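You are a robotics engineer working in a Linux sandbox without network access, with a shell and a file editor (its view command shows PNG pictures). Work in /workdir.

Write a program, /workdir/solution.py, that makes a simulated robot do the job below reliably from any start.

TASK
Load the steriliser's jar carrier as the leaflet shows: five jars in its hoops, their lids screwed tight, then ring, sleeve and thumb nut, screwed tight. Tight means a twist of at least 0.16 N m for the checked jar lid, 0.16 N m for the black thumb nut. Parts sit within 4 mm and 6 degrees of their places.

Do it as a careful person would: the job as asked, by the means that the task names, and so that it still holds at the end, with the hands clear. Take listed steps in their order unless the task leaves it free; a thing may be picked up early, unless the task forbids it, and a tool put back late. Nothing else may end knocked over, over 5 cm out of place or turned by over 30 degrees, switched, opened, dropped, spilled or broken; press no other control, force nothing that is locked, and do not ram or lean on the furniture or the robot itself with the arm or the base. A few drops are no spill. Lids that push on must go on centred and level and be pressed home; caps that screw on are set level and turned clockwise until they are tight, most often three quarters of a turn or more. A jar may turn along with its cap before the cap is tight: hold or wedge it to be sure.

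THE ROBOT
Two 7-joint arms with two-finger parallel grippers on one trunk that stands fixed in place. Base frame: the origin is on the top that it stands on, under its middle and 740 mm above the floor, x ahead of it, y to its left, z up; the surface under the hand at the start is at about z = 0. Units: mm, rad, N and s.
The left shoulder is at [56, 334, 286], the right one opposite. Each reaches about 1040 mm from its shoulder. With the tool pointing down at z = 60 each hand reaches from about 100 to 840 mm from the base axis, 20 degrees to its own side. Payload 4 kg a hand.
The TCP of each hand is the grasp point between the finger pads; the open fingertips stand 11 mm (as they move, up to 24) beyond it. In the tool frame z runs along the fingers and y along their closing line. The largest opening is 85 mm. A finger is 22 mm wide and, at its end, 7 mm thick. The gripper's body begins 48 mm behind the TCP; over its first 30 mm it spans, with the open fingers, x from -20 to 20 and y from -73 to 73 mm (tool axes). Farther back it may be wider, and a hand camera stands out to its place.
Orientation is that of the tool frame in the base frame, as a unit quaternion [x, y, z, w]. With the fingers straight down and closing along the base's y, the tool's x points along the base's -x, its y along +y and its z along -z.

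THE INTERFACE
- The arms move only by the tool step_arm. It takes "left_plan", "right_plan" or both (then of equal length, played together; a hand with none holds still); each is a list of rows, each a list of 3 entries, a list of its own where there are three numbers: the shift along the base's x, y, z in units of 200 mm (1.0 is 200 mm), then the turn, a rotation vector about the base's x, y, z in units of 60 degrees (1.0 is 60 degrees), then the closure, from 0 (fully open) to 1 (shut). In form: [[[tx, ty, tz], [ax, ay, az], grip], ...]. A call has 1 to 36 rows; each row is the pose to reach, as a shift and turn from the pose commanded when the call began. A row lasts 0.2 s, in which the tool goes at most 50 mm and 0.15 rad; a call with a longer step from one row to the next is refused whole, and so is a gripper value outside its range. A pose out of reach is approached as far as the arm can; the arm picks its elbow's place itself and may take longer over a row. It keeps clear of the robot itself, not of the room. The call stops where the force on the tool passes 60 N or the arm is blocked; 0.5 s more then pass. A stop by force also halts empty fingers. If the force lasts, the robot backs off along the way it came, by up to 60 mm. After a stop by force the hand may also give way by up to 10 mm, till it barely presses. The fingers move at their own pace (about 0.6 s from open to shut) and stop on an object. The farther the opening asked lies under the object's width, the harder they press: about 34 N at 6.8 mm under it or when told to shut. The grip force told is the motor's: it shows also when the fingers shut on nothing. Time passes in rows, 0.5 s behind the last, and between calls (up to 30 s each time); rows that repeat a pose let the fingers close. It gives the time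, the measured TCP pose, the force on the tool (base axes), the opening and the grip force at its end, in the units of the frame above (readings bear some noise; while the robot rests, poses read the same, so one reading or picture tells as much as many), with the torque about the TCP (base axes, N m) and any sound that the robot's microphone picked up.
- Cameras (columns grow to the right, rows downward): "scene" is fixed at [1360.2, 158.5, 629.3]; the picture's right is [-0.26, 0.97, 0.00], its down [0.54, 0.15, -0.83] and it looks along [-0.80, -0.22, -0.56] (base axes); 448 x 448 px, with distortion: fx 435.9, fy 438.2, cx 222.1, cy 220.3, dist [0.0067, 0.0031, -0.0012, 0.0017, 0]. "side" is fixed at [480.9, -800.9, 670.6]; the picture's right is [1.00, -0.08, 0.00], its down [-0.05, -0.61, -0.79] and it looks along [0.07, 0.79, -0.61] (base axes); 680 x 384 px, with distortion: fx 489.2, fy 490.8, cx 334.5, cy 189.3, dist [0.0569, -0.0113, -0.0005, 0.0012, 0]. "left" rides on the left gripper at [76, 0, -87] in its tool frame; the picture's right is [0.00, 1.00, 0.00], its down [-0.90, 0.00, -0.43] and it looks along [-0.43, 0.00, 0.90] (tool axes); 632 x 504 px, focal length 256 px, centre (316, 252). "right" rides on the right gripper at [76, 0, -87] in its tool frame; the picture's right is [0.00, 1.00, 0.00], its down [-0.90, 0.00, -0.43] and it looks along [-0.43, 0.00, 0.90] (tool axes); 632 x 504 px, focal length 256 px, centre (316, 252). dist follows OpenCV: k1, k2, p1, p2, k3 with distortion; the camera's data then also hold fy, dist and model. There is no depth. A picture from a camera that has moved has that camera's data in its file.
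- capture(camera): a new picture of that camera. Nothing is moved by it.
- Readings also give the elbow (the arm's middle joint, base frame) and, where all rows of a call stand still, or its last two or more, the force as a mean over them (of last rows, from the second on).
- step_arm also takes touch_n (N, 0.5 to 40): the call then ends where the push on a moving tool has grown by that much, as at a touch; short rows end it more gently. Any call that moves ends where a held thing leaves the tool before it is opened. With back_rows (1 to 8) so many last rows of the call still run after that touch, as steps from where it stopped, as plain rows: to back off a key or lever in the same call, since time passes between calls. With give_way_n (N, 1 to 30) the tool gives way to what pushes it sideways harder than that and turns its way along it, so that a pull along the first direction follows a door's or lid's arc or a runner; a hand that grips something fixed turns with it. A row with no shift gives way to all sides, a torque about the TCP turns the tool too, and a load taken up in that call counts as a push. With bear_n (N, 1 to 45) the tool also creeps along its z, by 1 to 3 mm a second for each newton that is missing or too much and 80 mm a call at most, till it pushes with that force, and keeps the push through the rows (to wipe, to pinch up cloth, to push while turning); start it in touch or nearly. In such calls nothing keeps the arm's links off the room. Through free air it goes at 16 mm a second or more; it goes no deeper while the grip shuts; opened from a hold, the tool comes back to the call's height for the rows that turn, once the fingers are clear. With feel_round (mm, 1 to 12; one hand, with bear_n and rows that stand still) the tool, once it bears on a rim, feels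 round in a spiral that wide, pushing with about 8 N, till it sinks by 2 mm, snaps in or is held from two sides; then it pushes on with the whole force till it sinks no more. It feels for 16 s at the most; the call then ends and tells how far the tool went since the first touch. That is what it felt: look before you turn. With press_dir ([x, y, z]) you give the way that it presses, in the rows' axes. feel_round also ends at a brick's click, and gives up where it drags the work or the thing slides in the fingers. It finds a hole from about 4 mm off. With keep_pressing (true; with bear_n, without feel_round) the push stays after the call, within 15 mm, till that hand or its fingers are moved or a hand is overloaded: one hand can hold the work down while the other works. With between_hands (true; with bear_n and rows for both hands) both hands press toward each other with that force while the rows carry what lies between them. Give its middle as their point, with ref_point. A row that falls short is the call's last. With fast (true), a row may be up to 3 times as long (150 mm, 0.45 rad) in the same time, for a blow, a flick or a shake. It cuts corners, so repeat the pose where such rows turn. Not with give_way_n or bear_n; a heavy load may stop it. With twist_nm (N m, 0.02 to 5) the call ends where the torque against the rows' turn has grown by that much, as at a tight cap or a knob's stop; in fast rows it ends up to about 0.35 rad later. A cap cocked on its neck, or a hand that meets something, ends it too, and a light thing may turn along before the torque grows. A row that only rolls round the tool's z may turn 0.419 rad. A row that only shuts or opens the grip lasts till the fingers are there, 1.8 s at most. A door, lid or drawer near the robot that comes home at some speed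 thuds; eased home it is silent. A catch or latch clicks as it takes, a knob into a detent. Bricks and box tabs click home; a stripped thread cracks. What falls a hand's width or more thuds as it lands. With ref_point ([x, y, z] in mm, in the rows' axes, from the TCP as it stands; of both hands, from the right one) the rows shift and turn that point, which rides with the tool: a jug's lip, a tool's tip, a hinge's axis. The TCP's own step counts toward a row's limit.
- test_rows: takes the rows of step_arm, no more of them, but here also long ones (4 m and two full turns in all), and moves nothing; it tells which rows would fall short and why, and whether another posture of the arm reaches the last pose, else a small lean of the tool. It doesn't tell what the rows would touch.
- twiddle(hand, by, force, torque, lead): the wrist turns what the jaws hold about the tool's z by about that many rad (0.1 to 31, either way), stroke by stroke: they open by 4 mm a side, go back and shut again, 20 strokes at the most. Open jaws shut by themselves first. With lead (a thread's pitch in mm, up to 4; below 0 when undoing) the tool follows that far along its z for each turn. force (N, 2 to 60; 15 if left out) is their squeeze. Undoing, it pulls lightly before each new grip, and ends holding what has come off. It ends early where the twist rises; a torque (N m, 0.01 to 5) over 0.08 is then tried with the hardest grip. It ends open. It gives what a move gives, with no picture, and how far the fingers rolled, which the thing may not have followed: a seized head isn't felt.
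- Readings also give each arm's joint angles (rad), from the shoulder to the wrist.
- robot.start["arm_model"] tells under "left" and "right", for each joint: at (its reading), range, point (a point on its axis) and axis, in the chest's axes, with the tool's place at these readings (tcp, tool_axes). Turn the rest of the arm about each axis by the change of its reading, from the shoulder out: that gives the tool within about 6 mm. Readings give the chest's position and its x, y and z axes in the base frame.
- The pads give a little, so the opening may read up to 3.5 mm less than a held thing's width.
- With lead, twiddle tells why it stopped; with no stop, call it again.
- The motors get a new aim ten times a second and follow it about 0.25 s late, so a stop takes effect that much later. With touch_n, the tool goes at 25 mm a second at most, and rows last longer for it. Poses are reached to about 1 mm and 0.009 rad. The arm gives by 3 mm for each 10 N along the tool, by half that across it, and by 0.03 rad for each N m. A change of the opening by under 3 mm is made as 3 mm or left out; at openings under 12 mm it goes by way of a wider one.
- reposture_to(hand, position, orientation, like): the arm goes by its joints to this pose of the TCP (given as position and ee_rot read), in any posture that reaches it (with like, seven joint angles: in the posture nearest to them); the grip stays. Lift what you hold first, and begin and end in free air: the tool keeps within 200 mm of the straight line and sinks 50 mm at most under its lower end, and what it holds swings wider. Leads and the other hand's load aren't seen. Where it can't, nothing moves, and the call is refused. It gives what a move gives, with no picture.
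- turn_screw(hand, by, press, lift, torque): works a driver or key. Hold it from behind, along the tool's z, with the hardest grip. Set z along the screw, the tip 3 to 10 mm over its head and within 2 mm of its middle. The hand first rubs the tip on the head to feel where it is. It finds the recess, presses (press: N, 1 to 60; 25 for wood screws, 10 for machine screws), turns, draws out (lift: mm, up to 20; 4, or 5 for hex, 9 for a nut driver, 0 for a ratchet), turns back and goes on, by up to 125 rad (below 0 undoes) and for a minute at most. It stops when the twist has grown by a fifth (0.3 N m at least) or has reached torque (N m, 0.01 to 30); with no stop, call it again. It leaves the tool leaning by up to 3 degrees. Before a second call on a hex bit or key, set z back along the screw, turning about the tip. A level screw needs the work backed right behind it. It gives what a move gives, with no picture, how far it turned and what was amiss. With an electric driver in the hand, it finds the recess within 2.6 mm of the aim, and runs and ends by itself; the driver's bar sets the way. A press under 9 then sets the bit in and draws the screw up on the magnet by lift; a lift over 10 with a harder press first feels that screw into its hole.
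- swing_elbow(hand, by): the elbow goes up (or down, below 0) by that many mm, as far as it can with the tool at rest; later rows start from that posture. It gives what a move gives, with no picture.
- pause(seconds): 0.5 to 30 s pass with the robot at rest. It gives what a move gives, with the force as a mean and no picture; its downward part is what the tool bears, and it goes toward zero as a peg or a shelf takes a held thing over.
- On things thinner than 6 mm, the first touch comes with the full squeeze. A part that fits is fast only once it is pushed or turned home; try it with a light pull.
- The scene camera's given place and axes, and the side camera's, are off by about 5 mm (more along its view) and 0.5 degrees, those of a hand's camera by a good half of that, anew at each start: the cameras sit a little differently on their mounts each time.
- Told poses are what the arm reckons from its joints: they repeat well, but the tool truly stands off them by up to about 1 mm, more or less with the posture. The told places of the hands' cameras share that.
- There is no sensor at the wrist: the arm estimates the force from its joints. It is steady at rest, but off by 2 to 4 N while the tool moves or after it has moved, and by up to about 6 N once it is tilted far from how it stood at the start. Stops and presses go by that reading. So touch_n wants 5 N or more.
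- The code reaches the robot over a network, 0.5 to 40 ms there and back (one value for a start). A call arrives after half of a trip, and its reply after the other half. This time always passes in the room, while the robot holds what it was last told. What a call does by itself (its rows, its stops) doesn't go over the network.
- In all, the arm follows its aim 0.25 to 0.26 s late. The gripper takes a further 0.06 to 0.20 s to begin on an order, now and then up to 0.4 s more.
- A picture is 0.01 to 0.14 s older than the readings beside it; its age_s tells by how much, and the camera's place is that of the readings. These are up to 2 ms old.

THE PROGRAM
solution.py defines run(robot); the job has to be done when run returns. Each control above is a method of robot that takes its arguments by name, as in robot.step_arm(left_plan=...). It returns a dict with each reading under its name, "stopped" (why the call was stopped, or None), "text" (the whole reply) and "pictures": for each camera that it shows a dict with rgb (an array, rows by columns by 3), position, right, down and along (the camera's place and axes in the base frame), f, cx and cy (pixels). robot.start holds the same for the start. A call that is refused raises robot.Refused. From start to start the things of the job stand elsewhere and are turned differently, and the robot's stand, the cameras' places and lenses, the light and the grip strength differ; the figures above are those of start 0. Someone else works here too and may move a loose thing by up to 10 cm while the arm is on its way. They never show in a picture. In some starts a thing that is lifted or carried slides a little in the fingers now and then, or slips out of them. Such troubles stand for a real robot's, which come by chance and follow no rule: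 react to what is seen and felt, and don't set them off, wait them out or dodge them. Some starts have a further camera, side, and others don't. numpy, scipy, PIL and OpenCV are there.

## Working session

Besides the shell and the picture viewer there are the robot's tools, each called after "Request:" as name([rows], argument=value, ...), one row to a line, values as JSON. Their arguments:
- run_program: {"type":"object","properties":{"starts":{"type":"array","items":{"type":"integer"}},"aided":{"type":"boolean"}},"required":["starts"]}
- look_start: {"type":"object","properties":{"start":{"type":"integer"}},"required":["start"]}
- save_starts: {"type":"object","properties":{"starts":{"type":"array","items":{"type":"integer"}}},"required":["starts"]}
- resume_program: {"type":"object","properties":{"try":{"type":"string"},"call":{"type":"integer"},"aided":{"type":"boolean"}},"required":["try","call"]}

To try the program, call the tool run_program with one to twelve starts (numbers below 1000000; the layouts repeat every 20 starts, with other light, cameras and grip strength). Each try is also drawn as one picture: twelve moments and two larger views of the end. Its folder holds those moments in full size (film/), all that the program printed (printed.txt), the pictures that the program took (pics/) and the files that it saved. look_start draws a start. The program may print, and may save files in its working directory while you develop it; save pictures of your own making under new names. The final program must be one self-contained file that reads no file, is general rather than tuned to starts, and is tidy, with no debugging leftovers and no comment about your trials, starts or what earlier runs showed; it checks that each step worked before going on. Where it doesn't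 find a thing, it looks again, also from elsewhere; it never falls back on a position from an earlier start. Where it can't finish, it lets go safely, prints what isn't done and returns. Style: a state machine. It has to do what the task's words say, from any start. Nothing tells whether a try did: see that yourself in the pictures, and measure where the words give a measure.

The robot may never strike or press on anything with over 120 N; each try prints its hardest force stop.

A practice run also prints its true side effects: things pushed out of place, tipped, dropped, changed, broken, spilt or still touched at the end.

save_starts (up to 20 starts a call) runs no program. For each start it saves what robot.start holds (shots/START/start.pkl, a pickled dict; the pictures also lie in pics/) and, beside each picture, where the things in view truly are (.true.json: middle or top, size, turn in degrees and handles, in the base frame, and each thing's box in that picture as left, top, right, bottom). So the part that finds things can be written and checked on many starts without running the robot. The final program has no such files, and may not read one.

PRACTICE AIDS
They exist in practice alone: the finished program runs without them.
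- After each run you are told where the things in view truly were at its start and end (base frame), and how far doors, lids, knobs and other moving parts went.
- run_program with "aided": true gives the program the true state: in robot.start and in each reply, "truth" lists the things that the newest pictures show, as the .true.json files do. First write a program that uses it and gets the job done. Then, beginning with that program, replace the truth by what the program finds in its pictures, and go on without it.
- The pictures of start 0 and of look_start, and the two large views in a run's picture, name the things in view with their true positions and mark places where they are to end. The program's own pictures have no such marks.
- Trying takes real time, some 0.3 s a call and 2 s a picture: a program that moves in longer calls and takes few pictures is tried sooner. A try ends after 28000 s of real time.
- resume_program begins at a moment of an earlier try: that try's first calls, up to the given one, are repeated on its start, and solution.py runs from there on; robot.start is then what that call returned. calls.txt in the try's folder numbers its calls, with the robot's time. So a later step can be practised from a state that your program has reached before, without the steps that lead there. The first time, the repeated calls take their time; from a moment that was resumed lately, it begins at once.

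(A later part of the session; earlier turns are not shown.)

```bash
cd /workdir && cat src/c_view.py src/d_find.py
```

```text
# ---------------------------------------------------------------- pictures

def blur(image, sigma):
    return cv2.GaussianBlur(image, (0, 0), sigma)


def sample(image, u, v):
    """The image's values at two-dimensional arrays of columns and rows; zero outside."""
    u, v = np.asarray(u, np.float32), np.asarray(v, np.float32)
    return np.concatenate([cv2.remap(image, u[i:i + 30000], v[i:i + 30000], cv2.INTER_LINEAR)
                           for i in range(0, len(u), 30000)])


class View:
    """A picture of a hand's camera; mount is that camera's offset from its told place."""

    def __init__(self, picture, mount, opening):
        self.rgb, self.mount, self.opening = np.asarray(picture["rgb"], np.float32), mount, opening
        self.told = np.array(picture["position"], float), Rotation.from_matrix(
            np.array([picture[axis] for axis in ("right", "down", "along")]).T).as_matrix()
        self.focal, self.middle = float(picture["f"]), (float(picture["cx"]) - 0.5, float(picture["cy"]) - 0.5)
        self.edge_maps = {}
        self.clear = self.beside_fingers()

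    def camera(self, mount=None):
        mount = self.mount if mount is None else mount
        return self.told[0] + self.told[1] @ mount[:3], self.told[1] @ rot(mount[3:])

    def pixels(self, local):
        return local[..., :2] / np.maximum(local[..., 2:], 5) * self.focal + self.middle

    def project(self, points, mount=None):
        place, axes = self.camera(mount)
        return self.pixels((points - place) @ axes)

    def shows(self, point):
        return sample(self.clear, *self.project(point)[:, None, None])[0, 0] > 0.5

    def on_level(self, pixels, z):
        """Where the rays through these pixels meet the level z."""
        place, axes = self.camera()
        rays = np.concatenate([(pixels - self.middle) / self.focal, np.ones_like(pixels[..., :1])], -1) @ axes.T
        return place + rays * (z - place[2]) / np.minimum(rays[..., 2:], -1e-3)

    def fill(self, image, pixels, value):
        cv2.fillConvexPoly(image, cv2.convexHull(np.clip(pixels, -4000, 4000).round().astype(np.int32)), value)

    def beside_fingers(self):
        """One where the picture shows something else than the gripper."""
        clear = np.ones(self.rgb.shape[:2], np.float32)
        y, tip = self.opening / 2, fingertip(self.opening)
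        pad = [(x, y + out, tip - back) for x in (-11.5, 11.5) for out, back in ((0, 0), (8, 0), (0, 40), (15, 38))]
        link = [(x, *yz) for x in (-20, 20) for yz in ((y + 2, tip - 40), (y + 16, tip - 38), (y + 34, tip - 52),
                                                       (4, -80), (72, -80))]
        for part in pad, link:
            for mirror in vec(1, 1, 1), vec(1, -1, 1):
                local = (np.array(part) * mirror - LENS) @ LENS_AXES - self.mount[:3]
                self.fill(clear, self.pixels(local @ rot(self.mount[3:])), 0)
        clear[int(0.84 * len(clear)):] = 0
        return cv2.erode(clear, np.ones((5, 5)), borderValue=0)

    def edges(self, scale):
        """Slopes of light, redness and yellowness, and the run of edges, relative to the contrast round about."""
        scale = scale or (1.4 if self.told[0][2] > 295 else 2.8)
        if scale not in self.edge_maps:
            red, green, blue = np.moveaxis(blur(self.rgb, scale), -1, 0)
            light = (red + green + blue) / 3
            slopes = [np.gradient(layer)[::-1] for layer in (light, (red - green) / (light + 25),
                                                             (green - blue) / (light + 25))]
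            slopes[0] = [slope / (light + 25) for slope in slopes[0]]
            maps, faint = [], (0.012 / scale) ** 2
            for x, y in slopes:
                contrast = np.sqrt(blur(x * x + y * y, 2.5 * scale) + faint)
                maps += [x / contrast, y / contrast]
            x, y = np.moveaxis(slopes, 1, 0)
            contrast = blur((x * x + y * y).sum(0), 2.5 * scale) + 3 * faint
            maps += [(x * x - y * y).sum(0) / contrast / 2, (x * y).sum(0) / contrast]
            self.edge_maps[scale] = np.dstack(maps[:4]), np.dstack(maps[4:])
        return self.edge_maps[scale]

    def along_edges(self, points, tangents, scale, seen):
        """The four kinds of edge across short pieces of line (camera axes first), and their length in sight."""
        depth = np.maximum(points[2], 20)
        x, y = points[0] / depth, points[1] / depth
        nx, ny = tangents[1] - y * tangents[2], x * tangents[2] - tangents[0]
        length = np.sqrt(nx * nx + ny * ny) + 1e-6
        nx, ny = nx / length, ny / length
        u, v = x * self.focal + self.middle[0], y * self.focal + self.middle[1]
        a, b = (sample(maps, u, v) for maps in self.edges(scale))
        found = (a[..., 0] * nx + a[..., 1] * ny, a[..., 2] * nx + a[..., 3] * ny, b[..., 0] * nx + b[..., 1] * ny,
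                 b[..., 2] * (nx * nx - ny * ny) + b[..., 3] * 2 * nx * ny)
        return found, sample(seen, u, v) * length * self.focal / depth * (points[2] > 20)

    def from_above(self, centre, half, step):
        """Brightness and validity of the picture, laid out on a level square."""
        offsets = np.arange(-half, half + step / 2, step)
        places = centre + np.stack(np.meshgrid(offsets, offsets, [0.0]), -1)[:, :, 0]
        u, v = np.moveaxis(self.project(places), -1, 0)
        return sample(self.rgb, u, v).mean(-1), sample(self.clear, u, v)


def climb(score, start, spread, rounds=14, count=160, seed=0):
    """Finds the highest score near start by sampling ever more closely round the best tries."""
    random, best, spread = np.random.default_rng(seed), np.array(start, float), np.array(spread, float)
    middle, shape = best, np.diag(spread)
    for _ in range(rounds):
        tries = np.vstack([best, middle, middle + random.normal(size=(count, len(best))) @ shape])
        values = score(tries)
        elite = tries[np.argsort(-values)[:count // 8]]
        best, middle = elite[0], elite.mean(0)
        covariance = 0.8 * np.cov(elite.T) + 0.2 * shape.T @ shape + np.diag((0.004 * spread) ** 2)
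        shape = np.linalg.cholesky(covariance).T
    return best, float(values.max())


# ---------------------------------------------------------------- the carrier, known by the holes in its plate

HOLES = np.array([(22 + 13.5 * k) * heading((j + k % 2 / 2) * FIFTH / (2 + k)) + UP * PLATE_TOP
                  for k in range(6) for j in range(10 + 5 * k)])


def dark_spots(view, centre, half, step):
    """How much each place at the plate's level looks like one of its holes, and whether it is in sight."""
    grey, seen = view.from_above(at_height(centre, PLATE_TOP), half, step)
    grey = np.log(grey + 12)
    spots = blur(grey, 4.5 / step) - blur(grey, 1.6 / step)
    seen = (blur(seen, 3 / step) > 0.9).astype(np.float32)
    return spots * seen / np.sqrt(blur(spots ** 2 * seen, 8 / step) + 0.03 ** 2), seen


def hole_places(tries):
    """The holes, as complex numbers, for tries of x, y and yaw."""
    return (tries[:, :1] + 1j * tries[:, 1:2]) + np.exp(1j * tries[:, 2:]) * (HOLES[:, 0] + 1j * HOLES[:, 1])


def match_holes(view, guess, reach, turn):
    """The carrier near a guess in one view, how surely it is there, and the pixels of the holes seen."""
    half = PLATE_RADIUS + reach + 15
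    spots, seen = dark_spots(view, guess.centre, half, 1.0)

    def score(tries):
        at = hole_places(tries) + half * (1 + 1j)
        return sample(spots, at.real, at.imag).sum(1) / np.sqrt(sample(seen, at.real, at.imag).sum(1) + 10)

    shifts = np.arange(-reach, reach + 0.1, 2.0)
    tries = np.stack(np.meshgrid(shifts, shifts, guess.yaw + np.arange(-turn, turn, 0.03)), -1).reshape(-1, 3)
    best, sureness = climb(score, tries[score(tries).argmax()], (1, 1, 0.015), 7, 64)
    at = hole_places(best[None])[0] + half * (1 + 1j)
    window = (np.arange(-3, 4) + 1j * np.arange(-3, 4)[:, None]).ravel()
    window = window[np.abs(window) < 3.5]
    for _ in range(4):
        weight = np.maximum(sample(spots, (at[:, None] + window).real, (at[:, None] + window).imag), 0) ** 2
        at = at + weight @ window / (weight.sum(1) + 1e-6)
    found = np.flatnonzero(weight.max(1) > 2.5)
    places = np.column_stack([at.real - half, at.imag - half, np.full(len(at), PLATE_TOP)]) + guess.centre
    return Flat(*(guess.centre[:2] + best[:2]), best[2]), sureness, (found, view.project(places[found]))


def search_carrier(views, centre, half):
    """The surest carrier in a wide square, or None."""
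    offsets = np.hypot(*np.meshgrid(*[np.arange(-104, 105, 2.0)] * 2))
    rings = np.cos(2 * np.pi * (offsets - 22) / 13.5) * (np.abs(offsets - 55.75) < 40.5)
    matches = []
    for view in views:
        fit = cv2.filter2D(dark_spots(view, centre, half, 2.0)[0], -1, rings, borderType=cv2.BORDER_CONSTANT)
        for _ in range(3):
            row, column = np.unravel_index(fit.argmax(), fit.shape)
            cv2.circle(fit, (int(column), int(row)), 4, 0, -1)
            guess = Flat(centre[0] + 2 * column - half, centre[1] + 2 * row - half, 0)
            matches.append(match_holes(view, guess, 4, FIFTH / 2)[:2])
    carrier, sureness = max(matches, key=lambda match: match[1])
    return carrier if sureness > 9 else None


def calibrate(views, carrier):
    """Corrects the mount of one hand's camera by its views of the carrier; gives the carrier as it sees it."""
    matches = [(view, *match_holes(view, carrier, 18, 0.05)) for view in views]
    matches = [(view, *holes) for view, _, sureness, holes in matches if sureness > 9]
    if len(matches) < 2:
        raise Trouble("the carrier's holes could not be made out")

    def misses(x):
        holes, slack = Flat(*x[6:9]).to_base(HOLES), x[9:].reshape(-1, 3)
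        errors = [(view.project(holes[found] + off, x[:6]) - pixels).ravel()
                  for (view, found, pixels), off in zip(matches, slack)]
        errors = np.r_[np.concatenate(errors) / 0.4, slack.ravel() / 0.2]
        return np.r_[errors / (1 + errors ** 2 / 2) ** 0.25, x[:3] / vec(1.6, 1.6, 3.4), x[3:6] / 0.004]

    x = least_squares(misses, np.r_[views[0].mount, carrier.centre[:2], carrier.yaw, np.zeros(3 * len(matches))],
                      x_scale="jac", max_nfev=40).x
    views[0].mount[:] = x[:6]
    for view in views:
        view.clear = view.beside_fingers()
    calibrate.dbg=(len(matches),[len(m[1]) for m in matches],np.median(np.abs(misses(x)))*0.5,x[9:].reshape(-1,3))
    return Flat(*x[6:9])


# ---------------------------------------------------------------- the round parts, known by their outlines

NEAR, FAR, SIDE = range(3)
FINE, COARSE = 0.7, None


class Outline:
    """The edges of a round part.

    Each is given as (NEAR or FAR arc, or SIDE lines; height above the foot, or its span; radius; the end from
    which alone it shows, or 0; how light, redness and yellowness typically step outwards; how plain it is).
    """

    def __init__(self, look, density):
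        rows, (size, height) = [], SIZES[look.split()[-1]]
        for arc, z, radius, end, *weights in EDGES[look]:
            low, high = z if arc == SIDE else (z, z)
            count = max(int((high - low if arc == SIDE else 3.2 * radius) * density / size), 4)
            for t in (np.arange(count) + 0.5) / count:
                level = low + (high - low) * t - height / 2
                if arc == SIDE:
                    rows += [(level, radius, 0, way, 0, 0, way * (high - low) / count, end, *weights)
                             for way in (-1, 1)]
                elif arc == NEAR:
                    rows += [(level, radius, 0, 2 * t - 1, 0, 2 / count, 0, end, *weights)]
                else:
                    rows += [(level, radius, 2 * np.pi * t, 1 - 2 * t, 2 * np.pi / count, -2 / count, 0, end, *weights)]
        self.table = np.array(rows, np.float32).T
        self.weights = self.table[8:]

    def pieces(self, view, centres, axes):
        """Points and tangents in the camera's axes, for many poses at once."""
        level, radius, angle, by_limb, sweep, sweep_by_limb, rise, end = self.table[:8]
        place, frame = view.camera()
        centres, axes = ((centres - place) @ frame).astype(np.float32), (axes @ frame).astype(np.float32)
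        above = -(centres * axes).sum(1, keepdims=True)
        facing = -centres - above * axes + np.float32(1e-3)
        away = np.linalg.norm(facing, axis=1, keepdims=True)
        facing /= away
        centres, axes, facing, beside = (a.T[..., None] for a in (centres, axes, facing, np.cross(axes, facing)))
        limb = np.arccos(np.minimum(radius / away, 1))
        angle = angle + by_limb * limb
        cos, sin = radius * np.cos(angle), radius * np.sin(angle)
        tangents = (cos * beside - sin * facing) * (sweep + sweep_by_limb * limb) + rise * axes * (limb > 0)
        return centres + level * axes + cos * facing + sin * beside, tangents * ((above - level) * end >= 0)


EDGES = {
    "jar": [(NEAR, 66, 23.5, 0, 1.1, -.8, -.9, .6), (FAR, 66, 23.5, 1, 1.1, -1.1, -1.1, .8),
            (FAR, 66, 20.4, 1, -.5, .6, .7, .3), (FAR, 51.5, 23.5, 1, .8, -.4, -.3, .4),
            (NEAR, 44.2, 24.6, 0, 1.2, -1, -.4, .7), (NEAR, 3.5, 24.5, 0, -.4, .7, .4, .3),
            (NEAR, 2.5, 27, 0, 1, -.8, -.8, .8), (SIDE, (3, 51), 27.2, 0, .2, -.4, -.5, .5)],
    "lying jar": [(NEAR, 66, 23.4, 0, -.1, .4, .6, .4), (FAR, 66, 23.5, 1, .6, -.6, -.7, .7),
                  (NEAR, 52, 23.5, 0, -.5, .4, .4, .3), (NEAR, 44.2, 24.4, 0, .8, -.7, -.5, .5),
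                  (NEAR, 4.5, 22.7, 0, .7, -.2, -.3, .4), (FAR, 4.5, 23, -1, .6, -.9, -.6, .4),
                  (NEAR, 1.5, 26.3, 0, .4, -.5, -.5, .3), (SIDE, (3, 51), 27.2, 0, .2, -.3, -.5, .7),
                  (SIDE, (6, 44), 24.7, 0, 0, .6, -.1, .3), (SIDE, (57, 66), 23.3, 0, -.7, .4, 0, .4)],
    "lid": [(NEAR, 10.4, 25.9, 1, 1.2, -1, -.5, .7), (FAR, 10.4, 25.9, 1, 1, -.4, -1.1, .6),
            (NEAR, .7, 26.2, 0, -.5, 1, -.6, .6), (SIDE, (0, 10.5), 26.5, 0, 0, .6, -.7, .3)],
    "sleeve": [(NEAR, 39.5, 4.4, 1, -1.2, .7, -.1, .8), (FAR, 39.5, 4.4, 1, -1.1, .7, 0, .7),
               (NEAR, 40, 10, 0, 1, -.8, -.7, .7), (FAR, 40, 10.1, 1, .9, -.5, -.2, .7),
               (NEAR, 0, 9.7, 0, -.4, .7, .6, .5), (SIDE, (0, 40), 9.8, 0, -.1, .4, .4, .5)],
    "lying sleeve": [(NEAR, 40, 10, 0, -.9, .6, 0, .6), (FAR, 40, 10, 1, -.4, .5, .3, .3),
                     (NEAR, 0, 10, 0, .9, -.6, 0, .6), (FAR, 0, 10, -1, .4, -.5, -.3, .3),
                     (SIDE, (0, 40), 9.8, 0, .8, -.1, .3, .5)],
    "nut": [(NEAR, 17.2, 3.9, 1, -1.2, -.4, -.5, .8), (FAR, 17.2, 3.9, 1, -1.2, -.2, -.4, .7),
            (NEAR, 16.5, 15.2, 0, .3, -.7, -.7, .3), (FAR, 16, 15.2, 1, -.7, -.7, -.8, .6),
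            (NEAR, 1.5, 15, 0, -.6, -.3, -.4, .3), (SIDE, (0, 17), 15.3, 0, -.7, -.5, -.6, .5)],
    "ring": [(NEAR, 22.3, 4, 1, -1.2, .3, .2, .8), (FAR, 22.3, 4, 1, -1.2, .3, .2, .8),
             (NEAR, 22, 11, 1, 1, -.6, -.5, .6), (FAR, 22, 11.3, 1, .8, -.8, -.8, .5),
             (NEAR, 3.3, 57.4, 1, -1.1, 1, 1, .7), (FAR, 3.3, 57.4, 1, -1, 1, 1, .7),
             (NEAR, 3.3, 74.2, 1, 1.1, -1.1, -1.1, .9), (FAR, 3.3, 74.2, 1, 1.1, -1.1, -1.1, .8)]}
OUTLINES = {(look, fine): Outline(look, 8 if fine else 2.2) for look in EDGES for fine in (False, True)}


def agreement(look, sights, centres, axes, scale=FINE):
    """How well the pictures show a part's edges for each pose: about one where it is, zero elsewhere."""
    outline = OUTLINES[look, scale == FINE]
    total, usual = np.zeros(len(centres)), np.full(len(centres), 30.0)
    for view, seen in sights:
        pixels = view.project(centres)
        near = np.flatnonzero((np.abs(pixels / view.middle - 1) < 1.15).all(1))
        if len(near):
            found, length = view.along_edges(*outline.pieces(view, centres[near], axes[near]), scale, seen)
            total[near] += sum((edge * length) @ weight for edge, weight in zip(found, outline.weights))
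            usual[near] += length @ (outline.weights ** 2).sum(0)
    return total / usual


def freedom(shifts=(), turns=()):
    """The ways in which a pose may vary, each as long as it is likely to."""
    return np.array([np.r_[shift, 0, 0, 0] for shift in shifts] + [np.r_[0, 0, 0, turn] for turn in turns])


def fit(thing, sights, ways, scale=FINE, rounds=12, count=120):
    """The pose near the thing's that agrees best with the pictures, and how well."""
    def poses(tries):
        change = tries @ ways
        return thing.centre + change[:, :3], Rotation.from_rotvec(change[:, 3:]).apply(thing.axis)

    def score(tries):
        return agreement(thing.look, sights, *poses(tries), scale) - 0.002 * (tries ** 2).sum(1)

    best, value = climb(score, np.zeros(len(ways)), np.ones(len(ways)), rounds, count)
    centres, axes = poses(best[None])
    return Thing(thing.kind, centres[0], axes[0], thing.spin), value


def in_sight(view, thing, others):
    """Where the picture shows neither the gripper nor anything that stands in front of the thing."""
    seen, lens = view.clear.copy(), view.camera()[0]
    for other in others:
        if norm(other.top - lens) < norm(thing.top - lens):
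            centre, axis, radius, half = other.cylinders()[0]
            rims = np.vstack([circle(centre + end * half * axis, axis, radius + 1, 16) for end in (-1, 1)])
            if ((rims - lens) @ view.camera()[1][:, 2]).min() > 20:
                view.fill(seen, view.project(rims), 0)
    return seen


# ---------------------------------------------------------------- straight edges: board, leaflet, spokes

def stitches(corners, weights, spacing):
    """Points and tangents along the lines from corner to corner, and how the edge there looks."""
    rows = []
    for a, b in zip(np.array(corners, float), np.array(corners[1:], float)):
        count = int(norm(b - a) / spacing) + 1
        rows += [np.r_[a + (b - a) * (k + 0.5) / count, (b - a) / count, weights] for k in range(count)]
    return np.array(rows, np.float32).T


BOARD_EDGES = stitches([(*(BOARD_HALF - 1) * signs, BOARD_TOP) for signs in
                        ((-1, -1), (1, -1), (1, 1), (-1, 1), (-1, -1))], (-.3, -.1, -.55, .55), 22)
LEAFLET_EDGES = stitches([(-210, 38, 265), (-210, -95, 3), (210, -95, 3), (210, 38, 265)], (1, -1.1, -1.1, .8), 18)
SPOKE_EDGES = np.hstack([stitches([rot(k * FIFTH * UP) @ (x, 3.6 * side, 0) for x in (17, 54)[::-side]],
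                                  (1, -1, -1, .7), 6) for k in range(5) for side in (-1, 1)])


def line_agreement(edges, sights, places, yaws, scale):
    """How well the pictures show these edges for each place and turn about the vertical."""
    turns = Rotation.from_rotvec(np.outer(yaws, UP)).as_matrix()
    total, usual = 0, 100
    for view, seen in sights:
        lens, frame = view.camera()
        local = (frame.T @ turns).astype(np.float32)
        points = local @ edges[:3] + ((places - lens) @ frame).astype(np.float32)[..., None]
        found, length = view.along_edges(*(a.transpose(1, 0, 2) for a in (points, local @ edges[3:6])), scale, seen)
        total = total + sum((edge * length) @ weight for edge, weight in zip(found, edges[6:]))
        usual = usual + length @ (edges[6:] ** 2).sum(0)
    return total / np.sqrt(usual) / np.sqrt(len(sights))


def search_flat(edges, views, centre, yaws, alongs, acrosses):
    """The board or the leaflet: first the line it stands along, then its place on that line."""
    sights = [(view, view.clear) for view in views]

    def score(tries, scale=1.8):
        at = complex(*centre[:2]) + (tries[:, 0] + 1j * tries[:, 1]) * np.exp(1j * tries[:, 2])
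        return line_agreement(edges, sights, np.column_stack([at.real, at.imag, 0 * at.real]), tries[:, 2], scale)

    def better(start):
        tries = start + np.outer(alongs, (1, 0, 0))
        rough, _ = climb(score, tries[score(tries).argmax()], (8, 4, 0.02), 6, 64)
        return climb(lambda tries: score(tries, 0.9), rough, (2, 1.5, 0.005), 6, 64)

    tries = np.stack(np.meshgrid([0.0], acrosses, yaws), -1).reshape(-1, 3)
    (along, side, yaw), value = max(map(better, peaks(tries * (1, 1, 300), score(tries), 20, 5) / (1, 1, 300)),
                                    key=lambda result: result[1])
    return Flat(*(centre + rot(yaw * UP) @ (along, side, 0))[:2], yaw), value


def peaks(places, values, apart, count):
    """The best places, each at some distance from the better ones."""
    kept, values = [], values.copy()
    while len(kept) < count and values.max() > -np.inf:
        kept.append(places[values.argmax()])
        values[np.linalg.norm(places[:, :3] - kept[-1][:3], axis=1) < apart] = -np.inf
    return np.array(kept)


def find_furniture(world, views):
    """Finds the board under the carrier and the leaflet behind it."""
    board, sure = search_flat(BOARD_EDGES, views, world.carrier.centre, np.arange(0, np.pi, 0.015),
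                              np.arange(-250, 251, 5.0), np.arange(-90, 91, 5.0))
    if heading(board.yaw + np.pi / 2) @ board.centre > 0:
        board.yaw -= np.pi
    leaflet, surer = search_flat(LEAFLET_EDGES, views, board.to_base((0, 330, 0)),
                                 board.yaw + np.arange(-0.5, 0.5, 0.018), np.arange(-300, 301, 5.0),
                                 np.arange(-100, 140, 4.0))
    if sure < 10 or surer < 16:
        raise Trouble("the board or the leaflet could not be made out")
    world.board, world.leaflet, world.pegs = board, leaflet, [board.to_base((320, 10, 0))]


def spokes_turn(ring, sights):
    """The ring's turn about the vertical."""
    yaws = np.arange(0, FIFTH, 0.01)
    places = np.tile(ring.foot + UP * RING_THICKNESS, (len(yaws), 1))
    return float(yaws[line_agreement(SPOKE_EDGES, sights, places, yaws, 1.0).argmax()])


# ---------------------------------------------------------------- looking for parts

AXES = np.eye(3)
LEAST_AGREEMENT = 0.52, 0.66


def resting_poses(world, look, places):
    """Centres and axes that a part may have at these places."""
    radius, height = SIZES[look.split()[-1]]
    inside = -box_distance(world.board.to_local(places)[:, :2], BOARD_HALF)
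    floor = places + np.outer(inside > 0, UP * BOARD_TOP)
    if look.startswith("lying"):
        axes = np.array([heading(a) for a in np.arange(0, np.pi * (2 if "jar" in look else 1), np.pi / 9)])
        return np.repeat(floor + UP * radius, len(axes), axis=0), np.tile(axes, (len(places), 1))
    centres, axes = [floor + UP * height / 2], [np.tile(UP, (len(places), 1))]
    if height < 20:
        local, astride = world.board.to_local(places), (inside < 2) & (inside > -radius)
        endwise = np.abs(local[:, 0]) - BOARD_HALF[0] > np.abs(local[:, 1]) - BOARD_HALF[1]
        out = (np.sign(local) * np.column_stack([endwise, ~endwise, 0 * endwise])) @ rot(world.board.yaw * UP).T
        centres.append(places[astride] + UP * 0.4 * radius + UP * 0.46 * height)
        axes.append(0.92 * UP + 0.39 * out[astride])
    return np.vstack(centres), np.vstack(axes)


def settle(thing, views, others):
    """Fits a part that rests on the table or the board to the views, and tells how well it fits."""
    views = sorted((view for view in views if view.shows(thing.centre)),
                   key=lambda view: norm(view.camera()[0] - thing.centre))[:5]
    if not views:
        return thing, 0.0
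    sights, flat = [(view, in_sight(view, thing, others)) for view in views], thing.height < 20
    if thing.look != thing.kind:
        thing, _ = fit(thing, sights, freedom(AXES * vec(3, 3, 1), [UP * 0.12]), COARSE, 7, 80)
    else:
        thing, _ = fit(thing, sights, freedom(AXES * vec(2.5, 2.5, 1.5), AXES[:2] * (0.1 if flat else 0.02)), COARSE, 7, 80)
    for size, scale in (1.3, 1.4), (0.6, FINE):
        ways = freedom(AXES, np.array(across(thing.axis)) * (0.06 if flat else 0.02))
        thing, value = fit(thing, sights, ways * size, scale, 7, 80)
    floor = BOARD_TOP * (thing.foot[2] > BOARD_TOP / 2)
    if thing.tilt < 0.3:
        level = Thing(thing.kind, at_height(thing.centre, floor + thing.height / 2))
        level, level_value = fit(level, sights, freedom(AXES[:2]), FINE, 6, 48)
        if level_value > (0.85 if thing.tilt < 0.1 else 0.96) * value:
            thing, value = level, level_value
    if thing.kind == "ring":
        thing.spin = spokes_turn(thing, sights)
    return thing, value


def search_parts(world, look, views, count, others, around=None, reach=150):
    """Up to count parts that look like this, best first; on and beside the board, or round a place."""
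    kind = look.split()[-1]
    step = (3.0 if SIZES[kind][0] < 20 else 4.0) * (1.4 if look != kind else 1)
    half = (540, 290) if around is None else (reach, reach)
    places = np.stack(np.meshgrid(*(np.arange(-h, h, step) for h in half), [0.0]), -1).reshape(-1, 3)
    places = world.board.to_base(places + (0, 20, 0)) if around is None else places + at_height(around, 0)
    free = (world.leaflet_distance(places + UP * 10) > 0) & (places[:, 0] > 40)
    for centre, radius in [(world.carrier.centre, PLATE_RADIUS)] + [(t.centre, t.radius) for t in others]:
        free &= np.linalg.norm(places[:, :2] - centre[:2], axis=1) > radius + 0.5 * min(SIZES[kind])
    if not free.any():
        return []
    centres, axes = resting_poses(world, look, places[free])
    sights = [(view, view.clear) for view in views]
    values = np.concatenate([agreement(look, sights, centres[i:i + 4000], axes[i:i + 4000], COARSE)
                             for i in range(0, len(centres), 4000)])
    poses = peaks(np.hstack([centres, axes]), values, 0.8 * SIZES[kind][0] + 6, count + (3 if reach > 30 else 0))
    kept = []
    for thing, value in sorted((settle(Thing(kind, pose[:3], pose[3:]), views, others) for pose in poses),
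                               key=lambda result: -result[1]):
        if value > LEAST_AGREEMENT[look != kind] and all(gap(thing.centre, t.centre) > 1.3 * t.radius for t in kept):
            thing.value=value
            kept.append(thing)
    return kept[:count]
```

```bash
cd /workdir && sed -n 140,185p src/b_world.py; echo ------; cat dev/log.py dev/xa.py dev/x13.py
```

```text
        """Height of the highest thing within reach of each place."""
        places = np.pad(places[..., :2], [(0, 0)] * (places.ndim - 1) + [(0, 1)])
        discs = [(vec(60, 330, 0), 65, 400), (vec(60, -330, 0), 65, 400), (vec(0, 0, 0), 90, 400),
                 (self.carrier.centre, PLATE_RADIUS, HOOP_TOP), (self.carrier.centre, POST_RADIUS, POST_TOP)]
        discs += [(peg, 5, 26) for peg in self.pegs]
        for centre, axis, radius, half in [c for t in self.things if t not in skip for c in t.cylinders()]:
            lean = math.hypot(*axis[:2])
            discs.append((centre, math.hypot(radius, half * lean), centre[2] + half * abs(axis[2]) + radius * lean))
        height = np.where(box_distance(self.board.to_local(places)[..., :2], BOARD_HALF) < reach, BOARD_TOP, 0.0)
        for centre, radius, top in discs:
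            near = np.linalg.norm(places[..., :2] - centre[:2], axis=-1) < radius + reach
            height = np.where(near, np.maximum(height, top), height)
        near = box_distance(self.leaflet.to_local(places)[..., :2], LEAFLET_SIZE[:2] / 2) < reach + 25
        return np.where(near, LEAFLET_SIZE[2], height)

    def low_way(self, start, goal, reach, skip, cell=10.0):
        """A way, as seen from above, that keeps over low ground and over the board."""
        low = np.minimum(start, goal)[:2] - 260
        count = ((np.maximum(start, goal)[:2] + 260 - low) / cell).astype(int)
        places = low + cell * np.stack(np.indices(count), axis=-1)
        inside = -box_distance(self.board.to_local(np.pad(places, ((0, 0), (0, 0), (0, 1))))[..., :2], BOARD_HALF)
        toll = 1 + np.clip(1 - inside / 50, 0, 3) + np.maximum(self.relief(places, reach + 7, skip) - 14, 0) / 6
        index = np.arange(toll.size).reshape(toll.shape)[2:-2, 2:-2].ravel()
        hops = [(0, 1), (1, 0), (1, 1), (1, -1), (1, 2), (1, -2), (2, 1), (2, -1)]
        ends = np.concatenate([index + i * count[1] + j for i, j in hops])
        lengths = np.repeat([math.hypot(*hop) for hop in hops], len(index))
        index = np.tile(index, len(hops))
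        graph = sparse.csr_matrix((lengths * (toll.flat[index] + toll.flat[ends]), (index, ends)), (toll.size,) * 2)
        first, last = (np.ravel_multi_index(np.round((p[:2] - low) / cell).astype(int), count) for p in (start, goal))
        before = dijkstra(graph, False, first, return_predecessors=True)[1]
        nodes = [last]
        while nodes[-1] != first:
            nodes.append(before[nodes[-1]])
        way = np.vstack([start[:2], places.reshape(-1, 2)[nodes[-2:0:-1]], goal[:2]])
        way[1:-1] = ndimage.uniform_filter1d(way, 3, axis=0)[1:-1]
        return way

    def leaflet_distance(self, points):
        """The leaflet leans back towards its +y; until it is found it may be anywhere."""
        _, depth, height = LEAFLET_SIZE
        if self.leaflet is None:
            return points[:, 2] - height + 10
        local = self.leaflet.to_local(points) - UP * height / 2
        face = local @ unit(vec(0, -height, depth))
        return np.maximum(box_distance(local, LEAFLET_SIZE / 2), face) - 6

------

import time as _time, os as _os
np.set_printoptions(precision=2,suppress=True,linewidth=250)
_T0=_time.time()
def LOG(*a):
    with open('log.txt','a') as f: print('%5.0f'%(_time.time()-_T0),*a,file=f)
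_call=Rig.call
def _logged(self,name,**kw):
    try: r=_call(self,name,**kw)
    except Trouble as e:
        LOG('   REFUSED',name,e); raise
    h=kw.get('hand') or ('left' if 'left_plan' in kw else 'right' if 'right_plan' in kw else None)
    if h:
        R=Rotation.from_quat(r[h+'_ee_rot']).as_matrix()
        ex=[l[:170] for l in r['text'].split('\n') if not l.startswith(('left_','right_','time','chest')) and 'allow' not in l]
        LOG('   #%d'%self.robot._n,name[:4],h[0],'t%.0f'%r['time'],r[h+'_position'],'yaw %.0f tilt %.1f'%(np.degrees(bearing(-R[:,0])),np.degrees(angle_between(R[:,2],-UP))),'Fz',r[h+'_wrist_force'][2],'Tz',r[h+'_torque'][2],'w',r[h+'_gripper_width'],r[h+'_gripper_force'],{k:v for k,v in kw.items() if k not in ('hand','position','like','orientation','left_plan','right_plan')} or '',*ex)
    else: LOG('   #%d'%self.robot._n,name,kw)
    return r
Rig.call=_logged
KN={'small rillettes jar':'jar','checked jar lid':'lid','clamping ring':'ring','wooden sleeve':'sleeve','black thumb nut':'nut'}
def truth_world(T):
    w=World()
    for t in T:
        if t['name'] in KN: w.things.append(Thing(KN[t['name']],t['centre'],spin=np.radians(t['yaw'])))
        f=Flat(*t['centre'][:2],np.radians(t['yaw']))
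        if t['name']=='leaflet': w.leaflet=f
        if t['name']=='jar board': w.board=f
        if t['name']=='jar carrier': f.yaw+=np.pi/2; w.carrier=f
    return w
class X:
    def __init__(s,robot,T=None):
        s.w=truth_world(T or robot.start['truth']); s.rig=Rig(robot,s.w); s.L,s.R=s.rig.hands
    def T(s,H,names,p,log=True):
        r=s.rig.call('capture',camera=H.side); out=[]
        for n in names:
            c=[t for t in r['truth'] if n in t['name']]
            out.append(min(c,key=lambda t:gap(t['centre'],p)) if c else None)
        if log: LOG('TRUTH',[(t['name'][-7:],t['centre'],t['yaw'],t['tilt'],t['foot_top_z']) for t in out if t])
        return out
    def park(s,H):
        sg=1 if H.side=='left' else -1
        H.go([(vec(300,sg*520,400),tool(-sg*0.6))])
    def best(s,H,P,zs,yaws,w,skip,extra=(0,),go=True):
        c=[]
        for y in yaws:
            room=min(H.hand_room((at_height(P,z),tool(y+e)),w,skip) for e in extra for z in zs)
            if room<1: continue
            poses=[(at_height(P,zs[0]),tool(y+extra[0]))]+[(at_height(P,zs[-1]),tool(y+e)) for e in extra]
            q,cost=H.posture_for(poses)
            c.append((cost+max(0,12-room)*0.5,y,room,poses))
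        c.sort(key=lambda a:a[0]); LOG('best',c[0][:3])
        if go: H.go(c[0][3]); return c[0][1]
        for _,y,room,poses in c:
            for path in H.low_paths(H.aim,poses[0],H.held,H.load):
                if len(H.follow(H.joints[None],[H.aim]+path[::2]+poses)[0]):
                    LOG('path',len(path),np.array([p for p,R in path[::3]]).round().tolist()); H.trace(path); return y
        LOG('NO LOW PATH'); H.go(c[0][3]); return c[0][1]
    def pick(s,H,t,depth,w0):
        z=t.top[2]-depth+fingertip(t.grip_width)
        yaw=s.best(H,t.centre,(z+80,z),np.radians(np.arange(0,360,20)),w0,[t,'floor']); H.set_opening(w0)
        a=s.T(H,[[k for k in KN if KN[k]==t.kind][0]],t.centre)[0]; t.centre=vec(*a['centre'])
        H.line(at_height(t.centre,z+30),tool(yaw)); H.line(at_height(t.centre,z)); H.set_opening(t.grip_width-8)
        H.load=t; H.held=t.moved(H.pose[1].T,-H.pose[1].T@H.pose[0]); H.line(at_height(t.centre,z+7)); return z
import json
SURVEY={'right':[((430,-330),180,8),((590,-260),40,10),((470,-90),100,0)],'left':[((430,260),170,8),((620,260),-40,12),((560,90),-90,0)]}
def run(robot):
    x=X(robot); w=x.w; full=truth_world(robot.start['truth']); rec=[]
    rng=np.random.default_rng(int(abs(robot.start['left_position'][0])*10))
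    def cap(cam,tag):
        r=x.rig.call('capture',camera=cam); rec.append(dict(n=robot._n,cam=cam,tag=tag,truth=r['truth']))
        json.dump(rec,open('rec.json','w')); return r['truth']
    w.leaflet=None
    for H in (x.L,x.R): H.line(at_height(H.pose[0],max(H.pose[0][2],320)))
    x.park(x.L)
    for H in (x.R,x.L):
        for (a,b),yaw,pitch in SURVEY[H.side]:
            try: H.go([(vec(a,b,320),tool(np.radians(yaw),np.radians(pitch)))]); cap(H.side,'survey')
            except Trouble as e: LOG('TROUBLE',e,a,b)
        x.park(H)
    T=cap('scene','survey')
    if 'side' in robot.start['pictures']: cap('side','survey')
    for r in rec:
        for t in r['truth']:
            if t['name'] in KN and not any(gap(t['centre'],o.centre)<15 for o in w.things): w.things.append(Thing(KN[t['name']],t['centre']))
    w.leaflet=full.leaflet
    for t in w.things:
        if t.kind=='jar' and t.centre[2]<30: t.centre[2]=33
    for H in (x.R,x.L):
        C=w.carrier.centre; out=bearing(C-H.chain.shoulder)
        for dy,back in ((60,20),(180,-10),(-60,50)):
            yaw=out+np.radians(dy)
            try: H.go([(at_height(C-back*heading(yaw),215),tool(yaw))]); cap(H.side,'calib')
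            except Trouble as e: LOG('TROUBLE',e,'calib',dy)
        mine=[t for t in w.things if (t.centre[1]>0)==(H.side=='left')]
        for t in sorted(mine,key=lambda t:bearing(t.centre-C)):
            z=t.top[2]+12; done=False; out=bearing(t.centre-H.chain.shoulder); cur=bearing(-H.pose[1][:,0])
            for pitch in (0,15,30,40,50,-25,-40):
                for yaw in cur+np.radians([0,30,-30,60,-60,100,-100,180])+rng.uniform(-.3,.3):
                    R=rot(np.cross(UP,heading(out))*-np.radians(pitch))@tool(yaw); P=at_height(t.centre,z)
                    poses=[(P-100*R[:,2]+45*R[:,1],R),(P-45*R[:,2],R)]
                    if min(H.hand_room(p,85) for p in poses)<12 or H.posture_for(poses)[0] is None: continue
                    try:
                        H.go(poses); cap(H.side,['far',t.kind,t.centre.tolist()]); H.line(*poses[1]); cap(H.side,['near',t.kind,t.centre.tolist()]); done=True; break
                    except Trouble as e: LOG('TROUBLE',e,t)
                if done: break
            if not done: LOG('UNSEEN',t)
        x.park(H)
```

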